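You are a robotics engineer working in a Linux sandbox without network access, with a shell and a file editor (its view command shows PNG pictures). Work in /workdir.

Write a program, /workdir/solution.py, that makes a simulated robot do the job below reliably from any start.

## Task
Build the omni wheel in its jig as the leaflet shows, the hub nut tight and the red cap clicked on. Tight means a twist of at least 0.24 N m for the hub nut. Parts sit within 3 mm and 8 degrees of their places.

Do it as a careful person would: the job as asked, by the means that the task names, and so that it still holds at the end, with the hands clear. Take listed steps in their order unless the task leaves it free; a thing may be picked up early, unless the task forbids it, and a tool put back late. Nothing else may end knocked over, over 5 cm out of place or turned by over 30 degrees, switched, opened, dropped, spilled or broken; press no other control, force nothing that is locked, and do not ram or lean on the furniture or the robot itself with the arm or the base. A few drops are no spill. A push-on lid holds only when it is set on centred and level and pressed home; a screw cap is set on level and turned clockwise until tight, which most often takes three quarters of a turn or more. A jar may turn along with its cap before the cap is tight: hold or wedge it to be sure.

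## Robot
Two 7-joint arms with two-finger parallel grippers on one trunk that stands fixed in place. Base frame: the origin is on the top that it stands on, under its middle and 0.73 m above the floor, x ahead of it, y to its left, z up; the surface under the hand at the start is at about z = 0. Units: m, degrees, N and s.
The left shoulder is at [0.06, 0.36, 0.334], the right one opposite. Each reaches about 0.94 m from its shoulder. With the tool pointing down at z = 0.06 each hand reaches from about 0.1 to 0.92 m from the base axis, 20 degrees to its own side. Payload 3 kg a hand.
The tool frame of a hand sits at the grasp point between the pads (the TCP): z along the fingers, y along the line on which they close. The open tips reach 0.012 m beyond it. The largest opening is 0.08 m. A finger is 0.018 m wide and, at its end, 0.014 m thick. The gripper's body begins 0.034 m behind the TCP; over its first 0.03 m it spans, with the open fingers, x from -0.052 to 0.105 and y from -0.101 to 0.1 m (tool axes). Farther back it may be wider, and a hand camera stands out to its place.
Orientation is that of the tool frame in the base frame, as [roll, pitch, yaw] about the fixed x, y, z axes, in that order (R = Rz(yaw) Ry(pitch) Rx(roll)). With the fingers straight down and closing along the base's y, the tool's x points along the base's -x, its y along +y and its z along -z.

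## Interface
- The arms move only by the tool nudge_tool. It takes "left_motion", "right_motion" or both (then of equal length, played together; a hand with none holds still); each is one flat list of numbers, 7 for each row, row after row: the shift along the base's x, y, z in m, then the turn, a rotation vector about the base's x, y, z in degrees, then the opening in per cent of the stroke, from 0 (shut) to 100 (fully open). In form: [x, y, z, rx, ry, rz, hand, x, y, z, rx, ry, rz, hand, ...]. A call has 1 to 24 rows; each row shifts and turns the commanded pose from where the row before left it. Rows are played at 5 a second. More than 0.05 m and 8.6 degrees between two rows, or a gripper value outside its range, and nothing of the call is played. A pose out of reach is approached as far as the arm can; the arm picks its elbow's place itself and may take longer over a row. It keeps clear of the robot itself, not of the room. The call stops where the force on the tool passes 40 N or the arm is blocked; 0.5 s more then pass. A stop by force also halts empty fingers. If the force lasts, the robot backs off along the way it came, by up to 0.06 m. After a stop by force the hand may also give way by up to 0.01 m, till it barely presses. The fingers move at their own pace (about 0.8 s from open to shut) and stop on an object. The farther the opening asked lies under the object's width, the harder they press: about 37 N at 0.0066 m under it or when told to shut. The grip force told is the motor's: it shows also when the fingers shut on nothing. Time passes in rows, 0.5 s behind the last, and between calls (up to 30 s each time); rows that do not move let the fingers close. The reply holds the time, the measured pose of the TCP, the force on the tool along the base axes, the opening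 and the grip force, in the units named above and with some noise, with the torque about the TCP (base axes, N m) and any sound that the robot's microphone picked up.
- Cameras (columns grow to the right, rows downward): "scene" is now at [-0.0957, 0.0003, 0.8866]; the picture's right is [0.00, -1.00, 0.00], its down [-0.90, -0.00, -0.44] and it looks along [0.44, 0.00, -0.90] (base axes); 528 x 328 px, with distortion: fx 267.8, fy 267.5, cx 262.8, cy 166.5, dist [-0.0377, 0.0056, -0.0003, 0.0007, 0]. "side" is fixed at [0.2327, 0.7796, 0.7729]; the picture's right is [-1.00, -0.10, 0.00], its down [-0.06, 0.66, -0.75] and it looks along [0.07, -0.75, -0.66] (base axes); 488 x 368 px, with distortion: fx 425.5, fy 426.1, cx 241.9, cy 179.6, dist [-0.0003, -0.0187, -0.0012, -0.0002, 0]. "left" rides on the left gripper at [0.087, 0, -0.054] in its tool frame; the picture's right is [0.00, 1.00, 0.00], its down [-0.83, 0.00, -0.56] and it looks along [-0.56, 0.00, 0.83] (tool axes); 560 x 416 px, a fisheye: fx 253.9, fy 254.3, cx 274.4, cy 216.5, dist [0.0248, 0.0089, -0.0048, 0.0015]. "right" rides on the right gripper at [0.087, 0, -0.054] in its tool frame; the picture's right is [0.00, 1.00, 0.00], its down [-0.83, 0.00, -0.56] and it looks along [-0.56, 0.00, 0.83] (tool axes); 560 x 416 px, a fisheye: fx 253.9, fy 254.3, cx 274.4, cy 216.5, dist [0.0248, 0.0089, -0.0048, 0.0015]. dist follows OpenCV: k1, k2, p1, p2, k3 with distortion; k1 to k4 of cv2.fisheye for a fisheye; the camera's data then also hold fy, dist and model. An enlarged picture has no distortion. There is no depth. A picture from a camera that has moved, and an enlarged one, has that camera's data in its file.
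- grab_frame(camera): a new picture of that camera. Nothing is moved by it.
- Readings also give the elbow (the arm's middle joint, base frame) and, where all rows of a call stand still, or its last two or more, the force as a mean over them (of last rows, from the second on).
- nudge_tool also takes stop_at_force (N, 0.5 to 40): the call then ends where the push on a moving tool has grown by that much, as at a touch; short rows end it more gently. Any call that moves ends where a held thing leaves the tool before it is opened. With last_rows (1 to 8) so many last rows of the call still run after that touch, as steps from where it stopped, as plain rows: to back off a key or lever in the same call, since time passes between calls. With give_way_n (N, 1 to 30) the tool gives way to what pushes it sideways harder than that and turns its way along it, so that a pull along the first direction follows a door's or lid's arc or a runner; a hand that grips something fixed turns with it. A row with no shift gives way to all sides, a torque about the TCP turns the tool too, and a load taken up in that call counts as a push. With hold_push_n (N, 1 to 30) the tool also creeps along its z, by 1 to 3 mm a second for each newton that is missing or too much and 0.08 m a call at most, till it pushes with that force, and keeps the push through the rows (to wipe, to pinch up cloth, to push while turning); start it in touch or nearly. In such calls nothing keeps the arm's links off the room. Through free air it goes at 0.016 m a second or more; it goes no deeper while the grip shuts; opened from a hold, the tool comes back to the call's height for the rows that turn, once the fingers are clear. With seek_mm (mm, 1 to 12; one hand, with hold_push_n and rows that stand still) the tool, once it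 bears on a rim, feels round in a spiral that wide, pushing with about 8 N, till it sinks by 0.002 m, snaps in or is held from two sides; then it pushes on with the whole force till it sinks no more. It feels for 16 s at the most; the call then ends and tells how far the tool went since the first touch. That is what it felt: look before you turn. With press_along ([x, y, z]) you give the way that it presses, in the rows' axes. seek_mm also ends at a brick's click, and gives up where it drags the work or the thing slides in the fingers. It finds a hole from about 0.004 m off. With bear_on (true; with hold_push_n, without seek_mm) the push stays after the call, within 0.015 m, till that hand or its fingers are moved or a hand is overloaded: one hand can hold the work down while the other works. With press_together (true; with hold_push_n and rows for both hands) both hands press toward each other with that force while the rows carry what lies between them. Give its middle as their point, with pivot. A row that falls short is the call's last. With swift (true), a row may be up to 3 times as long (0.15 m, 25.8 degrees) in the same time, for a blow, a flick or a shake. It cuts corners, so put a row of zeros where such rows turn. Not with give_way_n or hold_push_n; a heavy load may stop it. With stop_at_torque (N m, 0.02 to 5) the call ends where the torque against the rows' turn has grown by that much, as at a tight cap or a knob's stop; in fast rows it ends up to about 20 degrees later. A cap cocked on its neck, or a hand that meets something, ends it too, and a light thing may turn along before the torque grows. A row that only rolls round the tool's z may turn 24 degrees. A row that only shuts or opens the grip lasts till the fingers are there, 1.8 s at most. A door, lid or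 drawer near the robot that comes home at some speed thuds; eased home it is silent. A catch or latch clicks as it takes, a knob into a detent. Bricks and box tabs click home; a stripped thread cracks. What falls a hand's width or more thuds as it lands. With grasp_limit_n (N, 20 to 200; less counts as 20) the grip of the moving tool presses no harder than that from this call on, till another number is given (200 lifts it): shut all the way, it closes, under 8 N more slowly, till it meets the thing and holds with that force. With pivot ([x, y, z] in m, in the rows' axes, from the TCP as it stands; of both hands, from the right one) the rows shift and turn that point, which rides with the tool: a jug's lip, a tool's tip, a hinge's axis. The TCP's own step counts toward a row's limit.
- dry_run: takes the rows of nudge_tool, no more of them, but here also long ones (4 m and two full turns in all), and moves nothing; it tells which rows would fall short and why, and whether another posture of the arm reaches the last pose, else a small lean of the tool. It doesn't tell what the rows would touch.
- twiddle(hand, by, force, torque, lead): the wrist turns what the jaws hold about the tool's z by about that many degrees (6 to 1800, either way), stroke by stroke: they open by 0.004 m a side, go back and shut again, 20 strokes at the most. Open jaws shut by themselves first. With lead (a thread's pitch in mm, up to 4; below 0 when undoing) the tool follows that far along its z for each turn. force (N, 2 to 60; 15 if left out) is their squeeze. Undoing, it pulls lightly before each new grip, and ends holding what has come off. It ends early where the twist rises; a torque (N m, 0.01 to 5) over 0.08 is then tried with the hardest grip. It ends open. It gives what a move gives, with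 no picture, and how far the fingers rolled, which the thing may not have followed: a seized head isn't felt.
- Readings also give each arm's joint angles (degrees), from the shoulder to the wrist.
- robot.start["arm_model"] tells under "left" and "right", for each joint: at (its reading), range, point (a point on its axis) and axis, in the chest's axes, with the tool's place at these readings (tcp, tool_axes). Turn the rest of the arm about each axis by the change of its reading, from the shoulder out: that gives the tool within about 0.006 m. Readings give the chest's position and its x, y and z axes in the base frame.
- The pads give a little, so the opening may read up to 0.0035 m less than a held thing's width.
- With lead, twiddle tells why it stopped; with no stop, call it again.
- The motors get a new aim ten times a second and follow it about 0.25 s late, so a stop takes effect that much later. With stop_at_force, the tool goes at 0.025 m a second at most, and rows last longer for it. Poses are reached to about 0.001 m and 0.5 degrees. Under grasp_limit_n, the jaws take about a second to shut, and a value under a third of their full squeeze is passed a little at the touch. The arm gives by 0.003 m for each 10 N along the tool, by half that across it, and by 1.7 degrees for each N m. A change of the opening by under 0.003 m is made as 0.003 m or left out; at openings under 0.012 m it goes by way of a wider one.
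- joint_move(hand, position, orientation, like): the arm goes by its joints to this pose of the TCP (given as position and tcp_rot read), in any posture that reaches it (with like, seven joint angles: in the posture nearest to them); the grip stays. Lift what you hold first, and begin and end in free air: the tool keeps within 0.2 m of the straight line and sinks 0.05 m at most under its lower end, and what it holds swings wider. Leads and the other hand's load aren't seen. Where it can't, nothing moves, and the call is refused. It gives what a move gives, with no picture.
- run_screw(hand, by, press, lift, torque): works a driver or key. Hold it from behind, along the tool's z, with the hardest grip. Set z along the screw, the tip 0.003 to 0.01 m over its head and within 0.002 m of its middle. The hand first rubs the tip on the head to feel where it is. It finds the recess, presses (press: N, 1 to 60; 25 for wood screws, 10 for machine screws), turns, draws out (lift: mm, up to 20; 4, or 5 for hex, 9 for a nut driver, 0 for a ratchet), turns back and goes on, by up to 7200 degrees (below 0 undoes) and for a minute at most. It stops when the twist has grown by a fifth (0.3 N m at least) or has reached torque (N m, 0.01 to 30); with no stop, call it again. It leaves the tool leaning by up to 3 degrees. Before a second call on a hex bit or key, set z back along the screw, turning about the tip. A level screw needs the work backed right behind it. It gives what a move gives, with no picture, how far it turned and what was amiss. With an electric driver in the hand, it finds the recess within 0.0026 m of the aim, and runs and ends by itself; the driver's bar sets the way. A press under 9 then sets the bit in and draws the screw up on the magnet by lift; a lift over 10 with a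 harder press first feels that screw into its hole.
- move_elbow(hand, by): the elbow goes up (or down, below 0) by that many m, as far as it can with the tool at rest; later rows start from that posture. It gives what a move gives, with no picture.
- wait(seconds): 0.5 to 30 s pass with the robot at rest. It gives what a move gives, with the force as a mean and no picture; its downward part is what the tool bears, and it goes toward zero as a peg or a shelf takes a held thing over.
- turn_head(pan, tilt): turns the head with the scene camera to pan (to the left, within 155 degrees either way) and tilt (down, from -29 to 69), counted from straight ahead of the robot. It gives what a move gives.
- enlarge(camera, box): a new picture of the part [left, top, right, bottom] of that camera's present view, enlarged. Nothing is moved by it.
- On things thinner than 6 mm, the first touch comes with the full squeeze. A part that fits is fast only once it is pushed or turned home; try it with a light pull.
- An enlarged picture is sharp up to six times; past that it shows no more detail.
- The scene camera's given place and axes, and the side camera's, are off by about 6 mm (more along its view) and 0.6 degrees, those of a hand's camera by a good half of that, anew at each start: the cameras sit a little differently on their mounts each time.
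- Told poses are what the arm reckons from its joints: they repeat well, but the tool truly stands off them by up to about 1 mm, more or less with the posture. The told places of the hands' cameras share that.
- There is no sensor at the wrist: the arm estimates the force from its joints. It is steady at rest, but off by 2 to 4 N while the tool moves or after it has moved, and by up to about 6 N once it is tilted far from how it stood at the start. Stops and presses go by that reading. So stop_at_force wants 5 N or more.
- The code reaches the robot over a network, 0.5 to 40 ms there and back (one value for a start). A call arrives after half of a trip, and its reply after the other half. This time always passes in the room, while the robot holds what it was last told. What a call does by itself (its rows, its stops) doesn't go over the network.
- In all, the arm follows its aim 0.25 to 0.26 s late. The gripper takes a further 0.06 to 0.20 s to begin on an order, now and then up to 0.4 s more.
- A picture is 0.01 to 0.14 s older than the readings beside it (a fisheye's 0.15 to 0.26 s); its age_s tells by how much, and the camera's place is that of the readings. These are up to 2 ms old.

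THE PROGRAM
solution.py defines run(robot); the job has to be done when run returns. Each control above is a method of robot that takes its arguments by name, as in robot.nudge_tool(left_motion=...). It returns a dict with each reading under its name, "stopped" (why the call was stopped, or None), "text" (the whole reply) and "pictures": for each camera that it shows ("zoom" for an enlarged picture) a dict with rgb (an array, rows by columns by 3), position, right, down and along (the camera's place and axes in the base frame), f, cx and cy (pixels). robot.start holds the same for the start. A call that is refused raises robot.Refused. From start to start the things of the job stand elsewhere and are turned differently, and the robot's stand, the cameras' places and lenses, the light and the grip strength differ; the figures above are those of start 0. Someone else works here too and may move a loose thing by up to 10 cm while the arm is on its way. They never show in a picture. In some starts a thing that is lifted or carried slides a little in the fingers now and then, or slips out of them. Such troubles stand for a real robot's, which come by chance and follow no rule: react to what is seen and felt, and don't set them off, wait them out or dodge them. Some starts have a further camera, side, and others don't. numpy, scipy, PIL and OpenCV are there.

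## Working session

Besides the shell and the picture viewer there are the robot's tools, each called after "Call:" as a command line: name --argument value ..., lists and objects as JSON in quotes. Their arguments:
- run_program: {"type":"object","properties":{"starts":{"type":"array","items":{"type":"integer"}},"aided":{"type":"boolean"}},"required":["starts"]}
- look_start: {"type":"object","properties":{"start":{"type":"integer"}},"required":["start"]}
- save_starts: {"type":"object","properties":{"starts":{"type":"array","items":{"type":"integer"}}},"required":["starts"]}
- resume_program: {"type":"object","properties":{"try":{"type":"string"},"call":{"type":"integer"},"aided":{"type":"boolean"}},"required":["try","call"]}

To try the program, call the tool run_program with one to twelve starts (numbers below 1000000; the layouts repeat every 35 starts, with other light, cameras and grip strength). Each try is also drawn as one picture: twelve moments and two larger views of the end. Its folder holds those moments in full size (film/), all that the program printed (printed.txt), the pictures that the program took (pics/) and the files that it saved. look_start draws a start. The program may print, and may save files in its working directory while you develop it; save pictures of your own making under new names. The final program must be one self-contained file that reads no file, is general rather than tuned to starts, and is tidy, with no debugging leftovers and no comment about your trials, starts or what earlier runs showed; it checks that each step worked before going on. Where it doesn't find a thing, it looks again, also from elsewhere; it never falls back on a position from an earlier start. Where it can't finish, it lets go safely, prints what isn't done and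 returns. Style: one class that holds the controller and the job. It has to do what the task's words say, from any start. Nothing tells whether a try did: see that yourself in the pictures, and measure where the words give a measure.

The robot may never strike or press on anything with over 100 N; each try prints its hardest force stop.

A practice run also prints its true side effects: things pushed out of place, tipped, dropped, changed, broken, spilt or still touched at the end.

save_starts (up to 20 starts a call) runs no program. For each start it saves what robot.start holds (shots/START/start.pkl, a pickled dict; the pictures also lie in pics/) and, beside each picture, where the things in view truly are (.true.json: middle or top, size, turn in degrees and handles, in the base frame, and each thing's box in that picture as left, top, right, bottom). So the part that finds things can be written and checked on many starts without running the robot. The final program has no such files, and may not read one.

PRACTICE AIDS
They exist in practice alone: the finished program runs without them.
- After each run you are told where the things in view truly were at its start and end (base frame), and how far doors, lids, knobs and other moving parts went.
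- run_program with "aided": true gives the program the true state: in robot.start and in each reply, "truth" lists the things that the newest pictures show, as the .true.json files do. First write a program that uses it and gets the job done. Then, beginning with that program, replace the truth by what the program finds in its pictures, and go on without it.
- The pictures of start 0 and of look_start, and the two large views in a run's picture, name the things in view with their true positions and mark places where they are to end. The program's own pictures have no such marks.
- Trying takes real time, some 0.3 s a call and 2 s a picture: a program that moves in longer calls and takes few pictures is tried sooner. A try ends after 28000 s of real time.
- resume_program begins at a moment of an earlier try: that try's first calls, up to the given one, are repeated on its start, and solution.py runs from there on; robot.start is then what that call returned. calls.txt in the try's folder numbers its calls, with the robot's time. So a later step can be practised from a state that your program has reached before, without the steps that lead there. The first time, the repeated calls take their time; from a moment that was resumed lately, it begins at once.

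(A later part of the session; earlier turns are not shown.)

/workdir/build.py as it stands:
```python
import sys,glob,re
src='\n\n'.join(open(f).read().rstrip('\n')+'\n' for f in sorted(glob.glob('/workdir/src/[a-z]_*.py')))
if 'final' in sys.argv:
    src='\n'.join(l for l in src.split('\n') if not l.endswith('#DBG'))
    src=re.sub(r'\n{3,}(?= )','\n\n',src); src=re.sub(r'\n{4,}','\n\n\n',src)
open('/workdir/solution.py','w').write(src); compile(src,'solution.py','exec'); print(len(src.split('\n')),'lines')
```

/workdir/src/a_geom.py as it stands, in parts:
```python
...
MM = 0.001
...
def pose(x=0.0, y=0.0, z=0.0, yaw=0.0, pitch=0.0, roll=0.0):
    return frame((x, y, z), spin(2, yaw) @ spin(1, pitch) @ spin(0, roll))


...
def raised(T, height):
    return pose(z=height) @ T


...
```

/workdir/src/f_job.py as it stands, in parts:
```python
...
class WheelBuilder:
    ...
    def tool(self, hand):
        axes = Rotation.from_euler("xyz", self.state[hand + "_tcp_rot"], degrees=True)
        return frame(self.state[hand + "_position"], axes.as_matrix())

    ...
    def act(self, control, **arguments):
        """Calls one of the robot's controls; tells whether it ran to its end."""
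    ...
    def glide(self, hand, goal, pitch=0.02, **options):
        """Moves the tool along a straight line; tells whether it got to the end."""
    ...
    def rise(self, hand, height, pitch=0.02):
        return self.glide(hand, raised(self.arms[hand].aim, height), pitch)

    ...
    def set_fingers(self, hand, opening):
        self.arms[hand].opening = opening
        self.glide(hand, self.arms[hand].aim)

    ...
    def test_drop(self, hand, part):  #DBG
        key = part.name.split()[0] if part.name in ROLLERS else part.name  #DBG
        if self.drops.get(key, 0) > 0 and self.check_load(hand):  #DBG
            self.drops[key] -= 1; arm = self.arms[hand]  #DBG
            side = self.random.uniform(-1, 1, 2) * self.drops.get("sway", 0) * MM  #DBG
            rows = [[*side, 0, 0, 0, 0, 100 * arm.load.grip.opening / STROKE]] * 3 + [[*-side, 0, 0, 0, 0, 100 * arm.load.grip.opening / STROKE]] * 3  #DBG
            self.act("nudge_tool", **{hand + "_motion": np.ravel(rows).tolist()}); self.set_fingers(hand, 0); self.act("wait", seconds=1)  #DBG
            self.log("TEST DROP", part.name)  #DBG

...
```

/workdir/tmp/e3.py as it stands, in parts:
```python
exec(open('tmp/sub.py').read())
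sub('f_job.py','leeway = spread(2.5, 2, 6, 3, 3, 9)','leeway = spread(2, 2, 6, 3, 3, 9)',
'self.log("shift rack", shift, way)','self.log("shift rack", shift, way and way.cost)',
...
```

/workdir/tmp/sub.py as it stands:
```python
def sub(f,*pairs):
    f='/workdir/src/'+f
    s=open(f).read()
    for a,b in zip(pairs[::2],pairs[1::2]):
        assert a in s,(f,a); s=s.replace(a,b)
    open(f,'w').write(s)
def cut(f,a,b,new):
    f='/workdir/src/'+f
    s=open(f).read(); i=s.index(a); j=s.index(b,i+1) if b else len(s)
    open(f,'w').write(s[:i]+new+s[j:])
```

View /workdir/tmp/m.jpg

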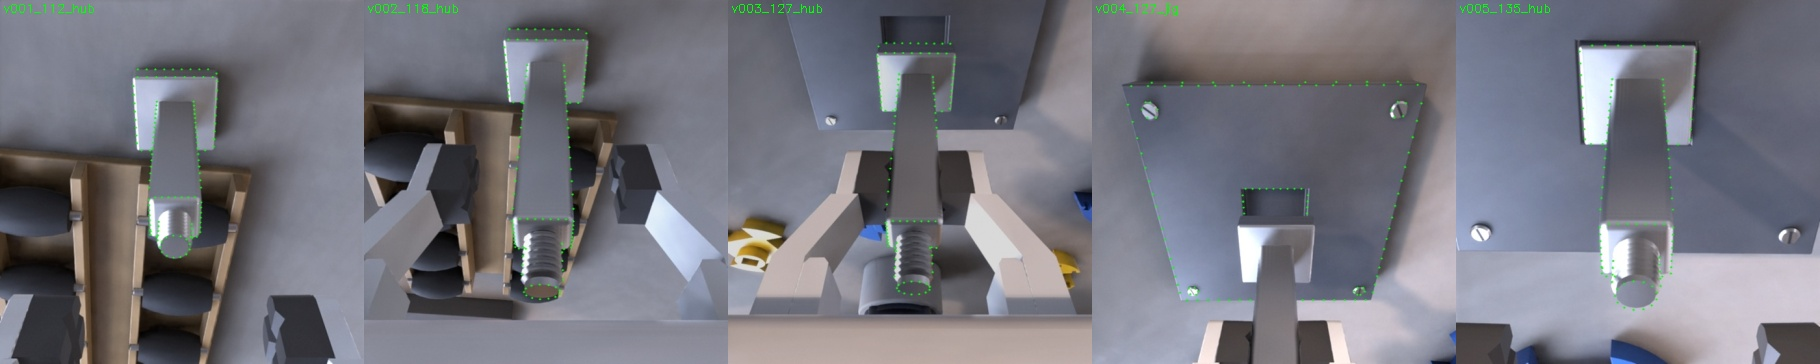

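```bash
cd /workdir && python3 - <<'EOF'
exec(open('tmp/sub.py').read())
sub('f_job.py',
'''            side = self.random.uniform(-1, 1, 2) * self.drops.get("sway", 0) * MM  #DBG
''','''            rng = np.random.default_rng(int(self.tool(hand)[0, 3] * 1e5)); side = rng.uniform(-1, 1, 2) * self.drops.get("sway", 0) * MM  #DBG
            if key == "hub": self.glide(hand, raised(arm.aim, -0.03) @ pose(pitch=self.drops.get("tilt", 0) * rng.choice([-1, 1])))  #DBG
''',
'''self.set_fingers(hand, 0); self.act("wait", seconds=1)  #DBG''','''self.rise(hand, 0.04 * (key == "hub")); self.set_fingers(hand, 0); self.act("wait", seconds=1)  #DBG''')
EOF
python3 build.py; echo '{"hub":1,"tilt":27,"until":1}' > tmp/drop.json
```

```text
1721 lines
```

Call:
run_program --starts '[107,105,131,133,136,137,117,109]'

```text
start 107: the program ran to its end; ended at 152 s after 113 calls; force stops 0; side effects: none; picture: runs/027_start107/film.png
truly, at the start (base frame, m): wheel hub middle [0.741, -0.075, 0.046], turned -75.0 degrees; roller carrier middle [0.194, -0.222, 0.008], turned -7.0 degrees; wheel roller middle [0.523, -0.099, 0.02], turned 4.0 degrees; wheel roller middle [0.575, -0.095, 0.02], turned 4.0 degrees; wheel roller middle [0.627, -0.092, 0.02], turned 4.0 degrees; wheel roller middle [0.679, -0.089, 0.02], turned 4.0 degrees; carrier cover middle [0.155, 0.005, 0.01], turned -173.0 degrees; roller carrier middle [0.011, -0.169, 0.008], turned 8.0 degrees; wheel roller middle [0.518, -0.023, 0.02], turned 4.0 degrees; wheel roller middle [0.57, -0.019, 0.02], turned 4.0 degrees; wheel roller middle [0.622, -0.016, 0.02], turned 4.0 degrees; wheel roller middle [0.674, -0.013, 0.02], turned 4.0 degrees; carrier cover middle [0.08, 0.164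, 0.01], turned 18.0 degrees; hub nut middle [0.662, 0.103, 0.011], turned 17.0 degrees; hub cap middle [0.332, -0.195, 0.007], turned 176.0 degrees; wheel leaflet middle [0.422, 0.278, 0.133], turned -4.0 degrees
truly, at the end (base frame, m): wheel hub middle [0.35, -0.02, 0.054], turned -90.0 degrees; roller carrier middle [0.194, -0.222, 0.008], turned -7.0 degrees; wheel roller middle [0.523, -0.099, 0.02], turned 4.0 degrees; wheel roller middle [0.575, -0.095, 0.02], turned 4.0 degrees; wheel roller middle [0.627, -0.092, 0.02], turned 4.0 degrees; wheel roller middle [0.679, -0.089, 0.02], turned 4.0 degrees; carrier cover middle [0.155, 0.005, 0.01], turned -173.0 degrees; roller carrier middle [0.011, -0.169, 0.008], turned 8.0 degrees; wheel roller middle [0.518, -0.023, 0.02], turned 4.0 degrees; wheel roller middle [0.57, -0.019, 0.02], turned 4.0 degrees; wheel roller middle [0.622, -0.016, 0.02], turned 4.0 degrees; wheel roller middle [0.674, -0.013, 0.02], turned 4.0 degrees; carrier cover middle [0.08, 0.164, 0.01], turned 18.0 degrees; hub nut middle [0.662, 0.103, 0.011], turned 17.0 degrees; hub cap middle [0.332, -0.195, 0.007], turned 176.0 degrees
The wheel is built; the nut bore a twist of 0.00 N m.

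start 105: the program ran to its end; ended at 141 s after 108 calls; force stops 0; side effects: none; picture: runs/027_start105/film.png
truly, at the start (base frame, m): wheel hub middle [0.284, -0.353, 0.046], turned -147.0 degrees; roller carrier middle [0.174, 0.083, 0.008], turned -142.0 degrees; wheel roller middle [0.145, -0.107, 0.02], turned -61.0 degrees; wheel roller middle [0.17, -0.153, 0.02], turned -61.0 degrees; wheel roller middle [0.195, -0.199, 0.02], turned -61.0 degrees; wheel roller middle [0.22, -0.244, 0.02], turned -61.0 degrees; carrier cover middle [0.331, 0.131, 0.01], turned -104.0 degrees; roller carrier middle [0.269, 0.277, 0.008], turned -58.0 degrees; wheel roller middle [0.212, -0.071, 0.02], turned -61.0 degrees; wheel roller middle [0.237, -0.117, 0.02], turned -61.0 degrees; wheel roller middle [0.262, -0.162, 0.02], turned -61.0 degrees; wheel roller middle [0.287, -0.208, 0.02], turned -61.0 degrees; carrier cover middle [0.529, 0.32, 0.01], turned -109.0 degrees; hub nut middle [0.489, -0.351, 0.011], turned -76.0 degrees; hub cap middle [0.43, -0.284, 0.007], turned 52.0 degrees; wheel leaflet middle [0.618, -0.02, 0.133], turned -85.0 degrees
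truly, at the end (base frame, m): wheel hub middle [0.33, 0.0, 0.054], turned -90.0 degrees; roller carrier middle [0.174, 0.083, 0.008], turned -142.0 degrees; wheel roller middle [0.145, -0.107, 0.02], turned -61.0 degrees; wheel roller middle [0.17, -0.153, 0.02], turned -61.0 degrees; wheel roller middle [0.195, -0.199, 0.02], turned -61.0 degrees; wheel roller middle [0.22, -0.244, 0.02], turned -61.0 degrees; carrier cover middle [0.331, 0.131, 0.01], turned -104.0 degrees; roller carrier middle [0.269, 0.277, 0.008], turned -58.0 degrees; wheel roller middle [0.212, -0.071, 0.02], turned -61.0 degrees; wheel roller middle [0.237, -0.117, 0.02], turned -61.0 degrees; wheel roller middle [0.262, -0.162, 0.02], turned -61.0 degrees; wheel roller middle [0.287, -0.208, 0.02], turned -61.0 degrees; carrier cover middle [0.529, 0.32, 0.01], turned -109.0 degrees; hub nut middle [0.489, -0.351, 0.011], turned -76.0 degrees; hub cap middle [0.43, -0.284, 0.007], turned 52.0 degrees
The wheel is built; the nut bore a twist of 0.00 N m.

start 131: the program ran to its end; ended at 133 s after 101 calls; force stops 0; side effects: none; picture: runs/027_start131/film.png
truly, at the start (base frame, m): wheel hub middle [0.575, -0.137, 0.046], turned -163.0 degrees; roller carrier middle [0.186, 0.053, 0.008], turned 83.0 degrees; wheel roller middle [0.174, -0.07, 0.02], turned -87.0 degrees; wheel roller middle [0.176, -0.121, 0.02], turned -87.0 degrees; wheel roller middle [0.179, -0.173, 0.02], turned -87.0 degrees; wheel roller middle [0.181, -0.225, 0.02], turned -87.0 degrees; carrier cover middle [0.406, 0.259, 0.01], turned -152.0 degrees; roller carrier middle [0.238, 0.256, 0.008], turned 142.0 degrees; wheel roller middle [0.25, -0.066, 0.02], turned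 -87.0 degrees; wheel roller middle [0.252, -0.118, 0.02], turned -87.0 degrees; wheel roller middle [0.255, -0.17, 0.02], turned -87.0 degrees; wheel roller middle [0.257, -0.222, 0.02], turned -87.0 degrees; carrier cover middle [0.339, 0.419, 0.01], turned -161.0 degrees; hub nut middle [0.313, -0.296, 0.011], turned 92.0 degrees; hub cap middle [0.41, -0.152, 0.007], turned -106.0 degrees; wheel leaflet middle [0.623, 0.161, 0.133], turned -83.0 degrees
truly, at the end (base frame, m): wheel hub middle [0.33, 0.1, 0.054], turned -90.0 degrees; roller carrier middle [0.186, 0.053, 0.008], turned 83.0 degrees; wheel roller middle [0.174, -0.07, 0.02], turned -87.0 degrees; wheel roller middle [0.176, -0.121, 0.02], turned -87.0 degrees; wheel roller middle [0.179, -0.173, 0.02], turned -87.0 degrees; wheel roller middle [0.181, -0.225, 0.02], turned -87.0 degrees; carrier cover middle [0.406, 0.259, 0.01], turned -152.0 degrees; roller carrier middle [0.238, 0.256, 0.008], turned 142.0 degrees; wheel roller middle [0.25, -0.066, 0.02], turned -87.0 degrees; wheel roller middle [0.252, -0.118, 0.02], turned -87.0 degrees; wheel roller middle [0.255, -0.17, 0.02], turned -87.0 degrees; wheel roller middle [0.257, -0.222, 0.02], turned -87.0 degrees; carrier cover middle [0.339, 0.419, 0.01], turned -161.0 degrees; hub nut middle [0.313, -0.296, 0.011], turned 92.0 degrees; hub cap middle [0.41, -0.152, 0.007], turned -106.0 degrees
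The wheel is built; the nut bore a twist of 0.00 N m.

start 133: the program ran to its end; ended at 152 s after 114 calls; force stops 0; side effects: none; picture: runs/027_start133/film.png
truly, at the start (base frame, m): wheel hub middle [0.449, -0.204, 0.046], turned 25.0 degrees; roller carrier middle [0.135, 0.125, 0.008], turned -99.0 degrees; wheel roller middle [0.205, -0.104, 0.02], turned -63.0 degrees; wheel roller middle [0.229, -0.151, 0.02], turned -63.0 degrees; wheel roller middle [0.252, -0.197, 0.02], turned -63.0 degrees; wheel roller middle [0.275, -0.244, 0.02], turned -63.0 degrees; carrier cover middle [0.307, 0.285, 0.01], turned -55.0 degrees; roller carrier middle [0.195, 0.441, 0.008], turned 87.0 degrees; wheel roller middle [0.273, -0.07, 0.02], turned -63.0 degrees; wheel roller middle [0.297, -0.117, 0.02], turned -63.0 degrees; wheel roller middle [0.32, -0.163, 0.02], turned -63.0 degrees; wheel roller middle [0.343, -0.21, 0.02], turned -63.0 degrees; carrier cover middle [0.445, 0.425, 0.01], turned 2.0 degrees; hub nut middle [0.181, 0.026, 0.011], turned -89.0 degrees; hub cap middle [0.23, 0.023, 0.007], turned -93.0 degrees; wheel leaflet middle [0.582, 0.089, 0.133], turned -83.0 degrees
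truly, at the end (base frame, m): wheel hub middle [0.33, 0.1, 0.054], turned 90.0 degrees; roller carrier middle [0.135, 0.125, 0.008], turned -99.0 degrees; wheel roller middle [0.205, -0.104, 0.02], turned -63.0 degrees; wheel roller middle [0.229, -0.151, 0.02], turned -63.0 degrees; wheel roller middle [0.252, -0.197, 0.02], turned -63.0 degrees; wheel roller middle [0.275, -0.244, 0.02], turned -63.0 degrees; carrier cover middle [0.307, 0.285, 0.01], turned -55.0 degrees; roller carrier middle [0.195, 0.441, 0.008], turned 87.0 degrees; wheel roller middle [0.273, -0.07, 0.02], turned -63.0 degrees; wheel roller middle [0.297, -0.117, 0.02], turned -63.0 degrees; wheel roller middle [0.32, -0.163, 0.02], turned -63.0 degrees; wheel roller middle [0.343, -0.21, 0.02], turned -63.0 degrees; carrier cover middle [0.445, 0.425, 0.01], turned 2.0 degrees; hub nut middle [0.181, 0.026, 0.011], turned -89.0 degrees; hub cap middle [0.23, 0.023, 0.007], turned -93.0 degrees
The wheel is built; the nut bore a twist of 0.00 N m.

start 136: the program ran to its end; ended at 154 s after 114 calls; force stops 0; side effects: none; picture: runs/027_start136/film.png
truly, at the start (base frame, m): wheel hub middle [0.466, 0.114, 0.046], turned -100.0 degrees; roller carrier middle [0.259, -0.237, 0.008], turned 68.0 degrees; wheel roller middle [0.583, -0.09, 0.02], turned -9.0 degrees; wheel roller middle [0.635, -0.098, 0.02], turned -9.0 degrees; wheel roller middle [0.686, -0.106, 0.02], turned -9.0 degrees; wheel roller middle [0.738, -0.114, 0.02], turned -9.0 degrees; carrier cover middle [0.469, -0.197, 0.01], turned -12.0 degrees; roller carrier middle [0.105, -0.187, 0.008], turned 90.0 degrees; wheel roller middle [0.595, -0.015, 0.02], turned -9.0 degrees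; wheel roller middle [0.646, -0.023, 0.02], turned -9.0 degrees; wheel roller middle [0.698, -0.031, 0.02], turned -9.0 degrees; wheel roller middle [0.749, -0.039, 0.02], turned -9.0 degrees; carrier cover middle [0.128, -0.017, 0.01], turned 10.0 degrees; hub nut middle [0.703, 0.103, 0.011], turned 74.0 degrees; hub cap middle [0.531, 0.099, 0.007], turned -68.0 degrees; wheel leaflet middle [0.445, 0.268, 0.133], turned -4.0 degrees
truly, at the end (base frame, m): wheel hub middle [0.45, -0.02, 0.054], turned -90.0 degrees; roller carrier middle [0.259, -0.237, 0.008], turned 68.0 degrees; wheel roller middle [0.583, -0.09, 0.02], turned -9.0 degrees; wheel roller middle [0.635, -0.098, 0.02], turned -9.0 degrees; wheel roller middle [0.686, -0.106, 0.02], turned -9.0 degrees; wheel roller middle [0.738, -0.114, 0.02], turned -9.0 degrees; carrier cover middle [0.469, -0.197, 0.01], turned -12.0 degrees; roller carrier middle [0.105, -0.187, 0.008], turned 90.0 degrees; wheel roller middle [0.595, -0.015, 0.02], turned -9.0 degrees; wheel roller middle [0.646, -0.023, 0.02], turned -9.0 degrees; wheel roller middle [0.698, -0.031, 0.02], turned -9.0 degrees; wheel roller middle [0.749, -0.039, 0.02], turned -9.0 degrees; carrier cover middle [0.128, -0.017, 0.01], turned 10.0 degrees; hub nut middle [0.703, 0.103, 0.011], turned 74.0 degrees; hub cap middle [0.531, 0.099, 0.007], turned -68.0 degrees; second left window handle middle [0.141, 0.579, 0.447], turned to 0.0 degrees (shut 0.0, open 90.0)
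truly, parts that move: second left window handle turns from 0 (shut) to 90 (open) degrees: 0 at the start, 0 to 0 on the way, 0 at the end
The wheel is built; the nut bore a twist of 0.00 N m.

start 137: the program ran to its end; ended at 145 s after 107 calls; force stops 0; side effects: none; picture: runs/027_start137/film.png
truly, at the start (base frame, m): wheel hub middle [0.104, -0.207, 0.046], turned -134.0 degrees; roller carrier middle [0.287, 0.366, 0.008], turned 14.0 degrees; wheel roller middle [0.269, 0.017, 0.02], turned -100.0 degrees; wheel roller middle [0.26, -0.034, 0.02], turned -100.0 degrees; wheel roller middle [0.25, -0.085, 0.02], turned -100.0 degrees; wheel roller middle [0.241, -0.137, 0.02], turned -100.0 degrees; carrier cover middle [0.103, 0.131, 0.01], turned -45.0 degrees; roller carrier middle [0.274, 0.516, 0.008], turned 168.0 degrees; wheel roller middle [0.344, 0.003, 0.02], turned -100.0 degrees; wheel roller middle [0.334, -0.048, 0.02], turned -100.0 degrees; wheel roller middle [0.325, -0.099, 0.02], turned -100.0 degrees; wheel roller middle [0.315, -0.15, 0.02], turned -100.0 degrees; carrier cover middle [0.431, 0.43, 0.01], turned -70.0 degrees; hub nut middle [0.119, -0.049, 0.011], turned 170.0 degrees; hub cap middle [0.307, -0.216, 0.007], turned -77.0 degrees; wheel leaflet middle [0.552, 0.045, 0.133], turned -101.0 degrees
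truly, at the end (base frame, m): wheel hub middle [0.28, 0.15, 0.054], turned 180.0 degrees; roller carrier middle [0.287, 0.366, 0.008], turned 14.0 degrees; wheel roller middle [0.269, 0.017, 0.02], turned -100.0 degrees; wheel roller middle [0.26, -0.034, 0.02], turned -100.0 degrees; wheel roller middle [0.25, -0.085, 0.02], turned -100.0 degrees; wheel roller middle [0.241, -0.137, 0.02], turned -100.0 degrees; carrier cover middle [0.103, 0.131, 0.01], turned -45.0 degrees; roller carrier middle [0.274, 0.516, 0.008], turned 168.0 degrees; wheel roller middle [0.344, 0.003, 0.02], turned -100.0 degrees; wheel roller middle [0.334, -0.048, 0.02], turned -100.0 degrees; wheel roller middle [0.325, -0.099, 0.02], turned -100.0 degrees; wheel roller middle [0.315, -0.15, 0.02], turned -100.0 degrees; carrier cover middle [0.431, 0.43, 0.01], turned -70.0 degrees; hub nut middle [0.119, -0.049, 0.011], turned 170.0 degrees; hub cap middle [0.307, -0.216, 0.007], turned -77.0 degrees
The wheel is built; the nut bore a twist of 0.00 N m.

start 117: the program ran to its end; ended at 941 s after 567 calls; force stops 0; side effects: none; picture: runs/027_start117/film.png
truly, at the start (base frame, m): wheel hub middle [0.395, 0.244, 0.046], turned -155.0 degrees; roller carrier middle [0.024, 0.497, 0.008], turned 66.0 degrees; wheel roller middle [0.122, 0.107, 0.02], turned -79.0 degrees; wheel roller middle [0.132, 0.056, 0.02], turned -79.0 degrees; wheel roller middle [0.142, 0.005, 0.02], turned -79.0 degrees; wheel roller middle [0.153, -0.046, 0.02], turned -79.0 degrees; carrier cover middle [0.314, 0.395, 0.01], turned -169.0 degrees; roller carrier middle [0.28, 0.569, 0.008], turned 87.0 degrees; wheel roller middle [0.197, 0.122, 0.02], turned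 -79.0 degrees; wheel roller middle [0.207, 0.071, 0.02], turned -79.0 degrees; wheel roller middle [0.217, 0.02, 0.02], turned -79.0 degrees; wheel roller middle [0.227, -0.031, 0.02], turned -79.0 degrees; carrier cover middle [0.443, 0.587, 0.01], turned -14.0 degrees; hub nut middle [0.292, -0.139, 0.011], turned 43.0 degrees; hub cap middle [0.399, -0.055, 0.007], turned 21.0 degrees; wheel leaflet middle [0.557, 0.268, 0.133], turned -93.0 degrees
truly, at the end (base frame, m): wheel hub middle [0.322, 0.002, 0.013], turned 30.0 degrees; roller carrier middle [0.024, 0.497, 0.008], turned 66.0 degrees; wheel roller middle [0.122, 0.107, 0.02], turned -79.0 degrees; wheel roller middle [0.132, 0.056, 0.02], turned -79.0 degrees; wheel roller middle [0.142, 0.005, 0.02], turned -79.0 degrees; wheel roller middle [0.153, -0.046, 0.02], turned -79.0 degrees; carrier cover middle [0.314, 0.395, 0.01], turned -169.0 degrees; roller carrier middle [0.28, 0.569, 0.008], turned 87.0 degrees; wheel roller middle [0.197, 0.122, 0.02], turned -79.0 degrees; wheel roller middle [0.207, 0.071, 0.02], turned -79.0 degrees; wheel roller middle [0.217, 0.02, 0.02], turned -79.0 degrees; wheel roller middle [0.227, -0.031, 0.02], turned -79.0 degrees; carrier cover middle [0.443, 0.587, 0.01], turned -14.0 degrees; hub nut middle [0.292, -0.139, 0.011], turned 43.0 degrees; hub cap middle [0.399, -0.055, 0.007], turned 21.0 degrees
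truly, parts that move: second right window handle turns from 0 (shut) to 90 (open) degrees: 0 at the start, 0 to 0 on the way, 0 at the end
Stopped: all tries with the hub failed. Not done: hub, blue carrier, roller 1 of the blue carrier, roller 2 of the blue carrier, roller 3 of the blue carrier, roller 4 of the blue carrier, blue cover, yellow carrier, roller 1 of the yellow carrier, roller 2 of the yellow carrier, roller 3 of the yellow carrier, roller 4 of the yellow carrier, yellow cover, nut, cap.

start 109: the program ran to its end; ended at 160 s after 121 calls; force stops 0; side effects: none; picture: runs/027_start109/film.png
truly, at the start (base frame, m): wheel hub middle [0.131, -0.245, 0.046], turned 166.0 degrees; roller carrier middle [0.182, 0.109, 0.008], turned -166.0 degrees; wheel roller middle [0.278, -0.305, 0.02], turned -103.0 degrees; wheel roller middle [0.266, -0.355, 0.02], turned -103.0 degrees; wheel roller middle [0.254, -0.406, 0.02], turned -103.0 degrees; wheel roller middle [0.242, -0.456, 0.02], turned -103.0 degrees; carrier cover middle [0.341, 0.06, 0.01], turned -168.0 degrees; roller carrier middle [0.217, 0.251, 0.008], turned 24.0 degrees; wheel roller middle [0.352, -0.322, 0.02], turned -103.0 degrees; wheel roller middle [0.34, -0.373, 0.02], turned -103.0 degrees; wheel roller middle [0.328, -0.423, 0.02], turned -103.0 degrees; wheel roller middle [0.316, -0.474, 0.02], turned -103.0 degrees; carrier cover middle [0.376, 0.206, 0.01], turned 152.0 degrees; hub nut middle [0.16, -0.155, 0.011], turned -156.0 degrees; hub cap middle [0.415, -0.376, 0.007], turned -91.0 degrees; wheel leaflet middle [0.588, -0.151, 0.133], turned -86.0 degrees
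truly, at the end (base frame, m): wheel hub middle [0.28, -0.15, 0.054], turned -180.0 degrees; roller carrier middle [0.182, 0.109, 0.008], turned -166.0 degrees; wheel roller middle [0.278, -0.305, 0.02], turned -103.0 degrees; wheel roller middle [0.266, -0.355, 0.02], turned -103.0 degrees; wheel roller middle [0.254, -0.406, 0.02], turned -103.0 degrees; wheel roller middle [0.242, -0.456, 0.02], turned -103.0 degrees; carrier cover middle [0.341, 0.06, 0.01], turned -168.0 degrees; roller carrier middle [0.217, 0.251, 0.008], turned 24.0 degrees; wheel roller middle [0.352, -0.322, 0.02], turned -103.0 degrees; wheel roller middle [0.34, -0.373, 0.02], turned -103.0 degrees; wheel roller middle [0.328, -0.423, 0.02], turned -103.0 degrees; wheel roller middle [0.316, -0.474, 0.02], turned -103.0 degrees; carrier cover middle [0.376, 0.206, 0.01], turned 152.0 degrees; hub nut middle [0.16, -0.155, 0.011], turned -156.0 degrees; hub cap middle [0.415, -0.376, 0.007], turned -91.0 degrees
truly, parts that move: second left window handle turns from 0 (shut) to 90 (open) degrees: 0 at the start, 0 to 0 on the way, 0 at the end
The wheel is built; the nut bore a twist of 0.00 N m.
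```

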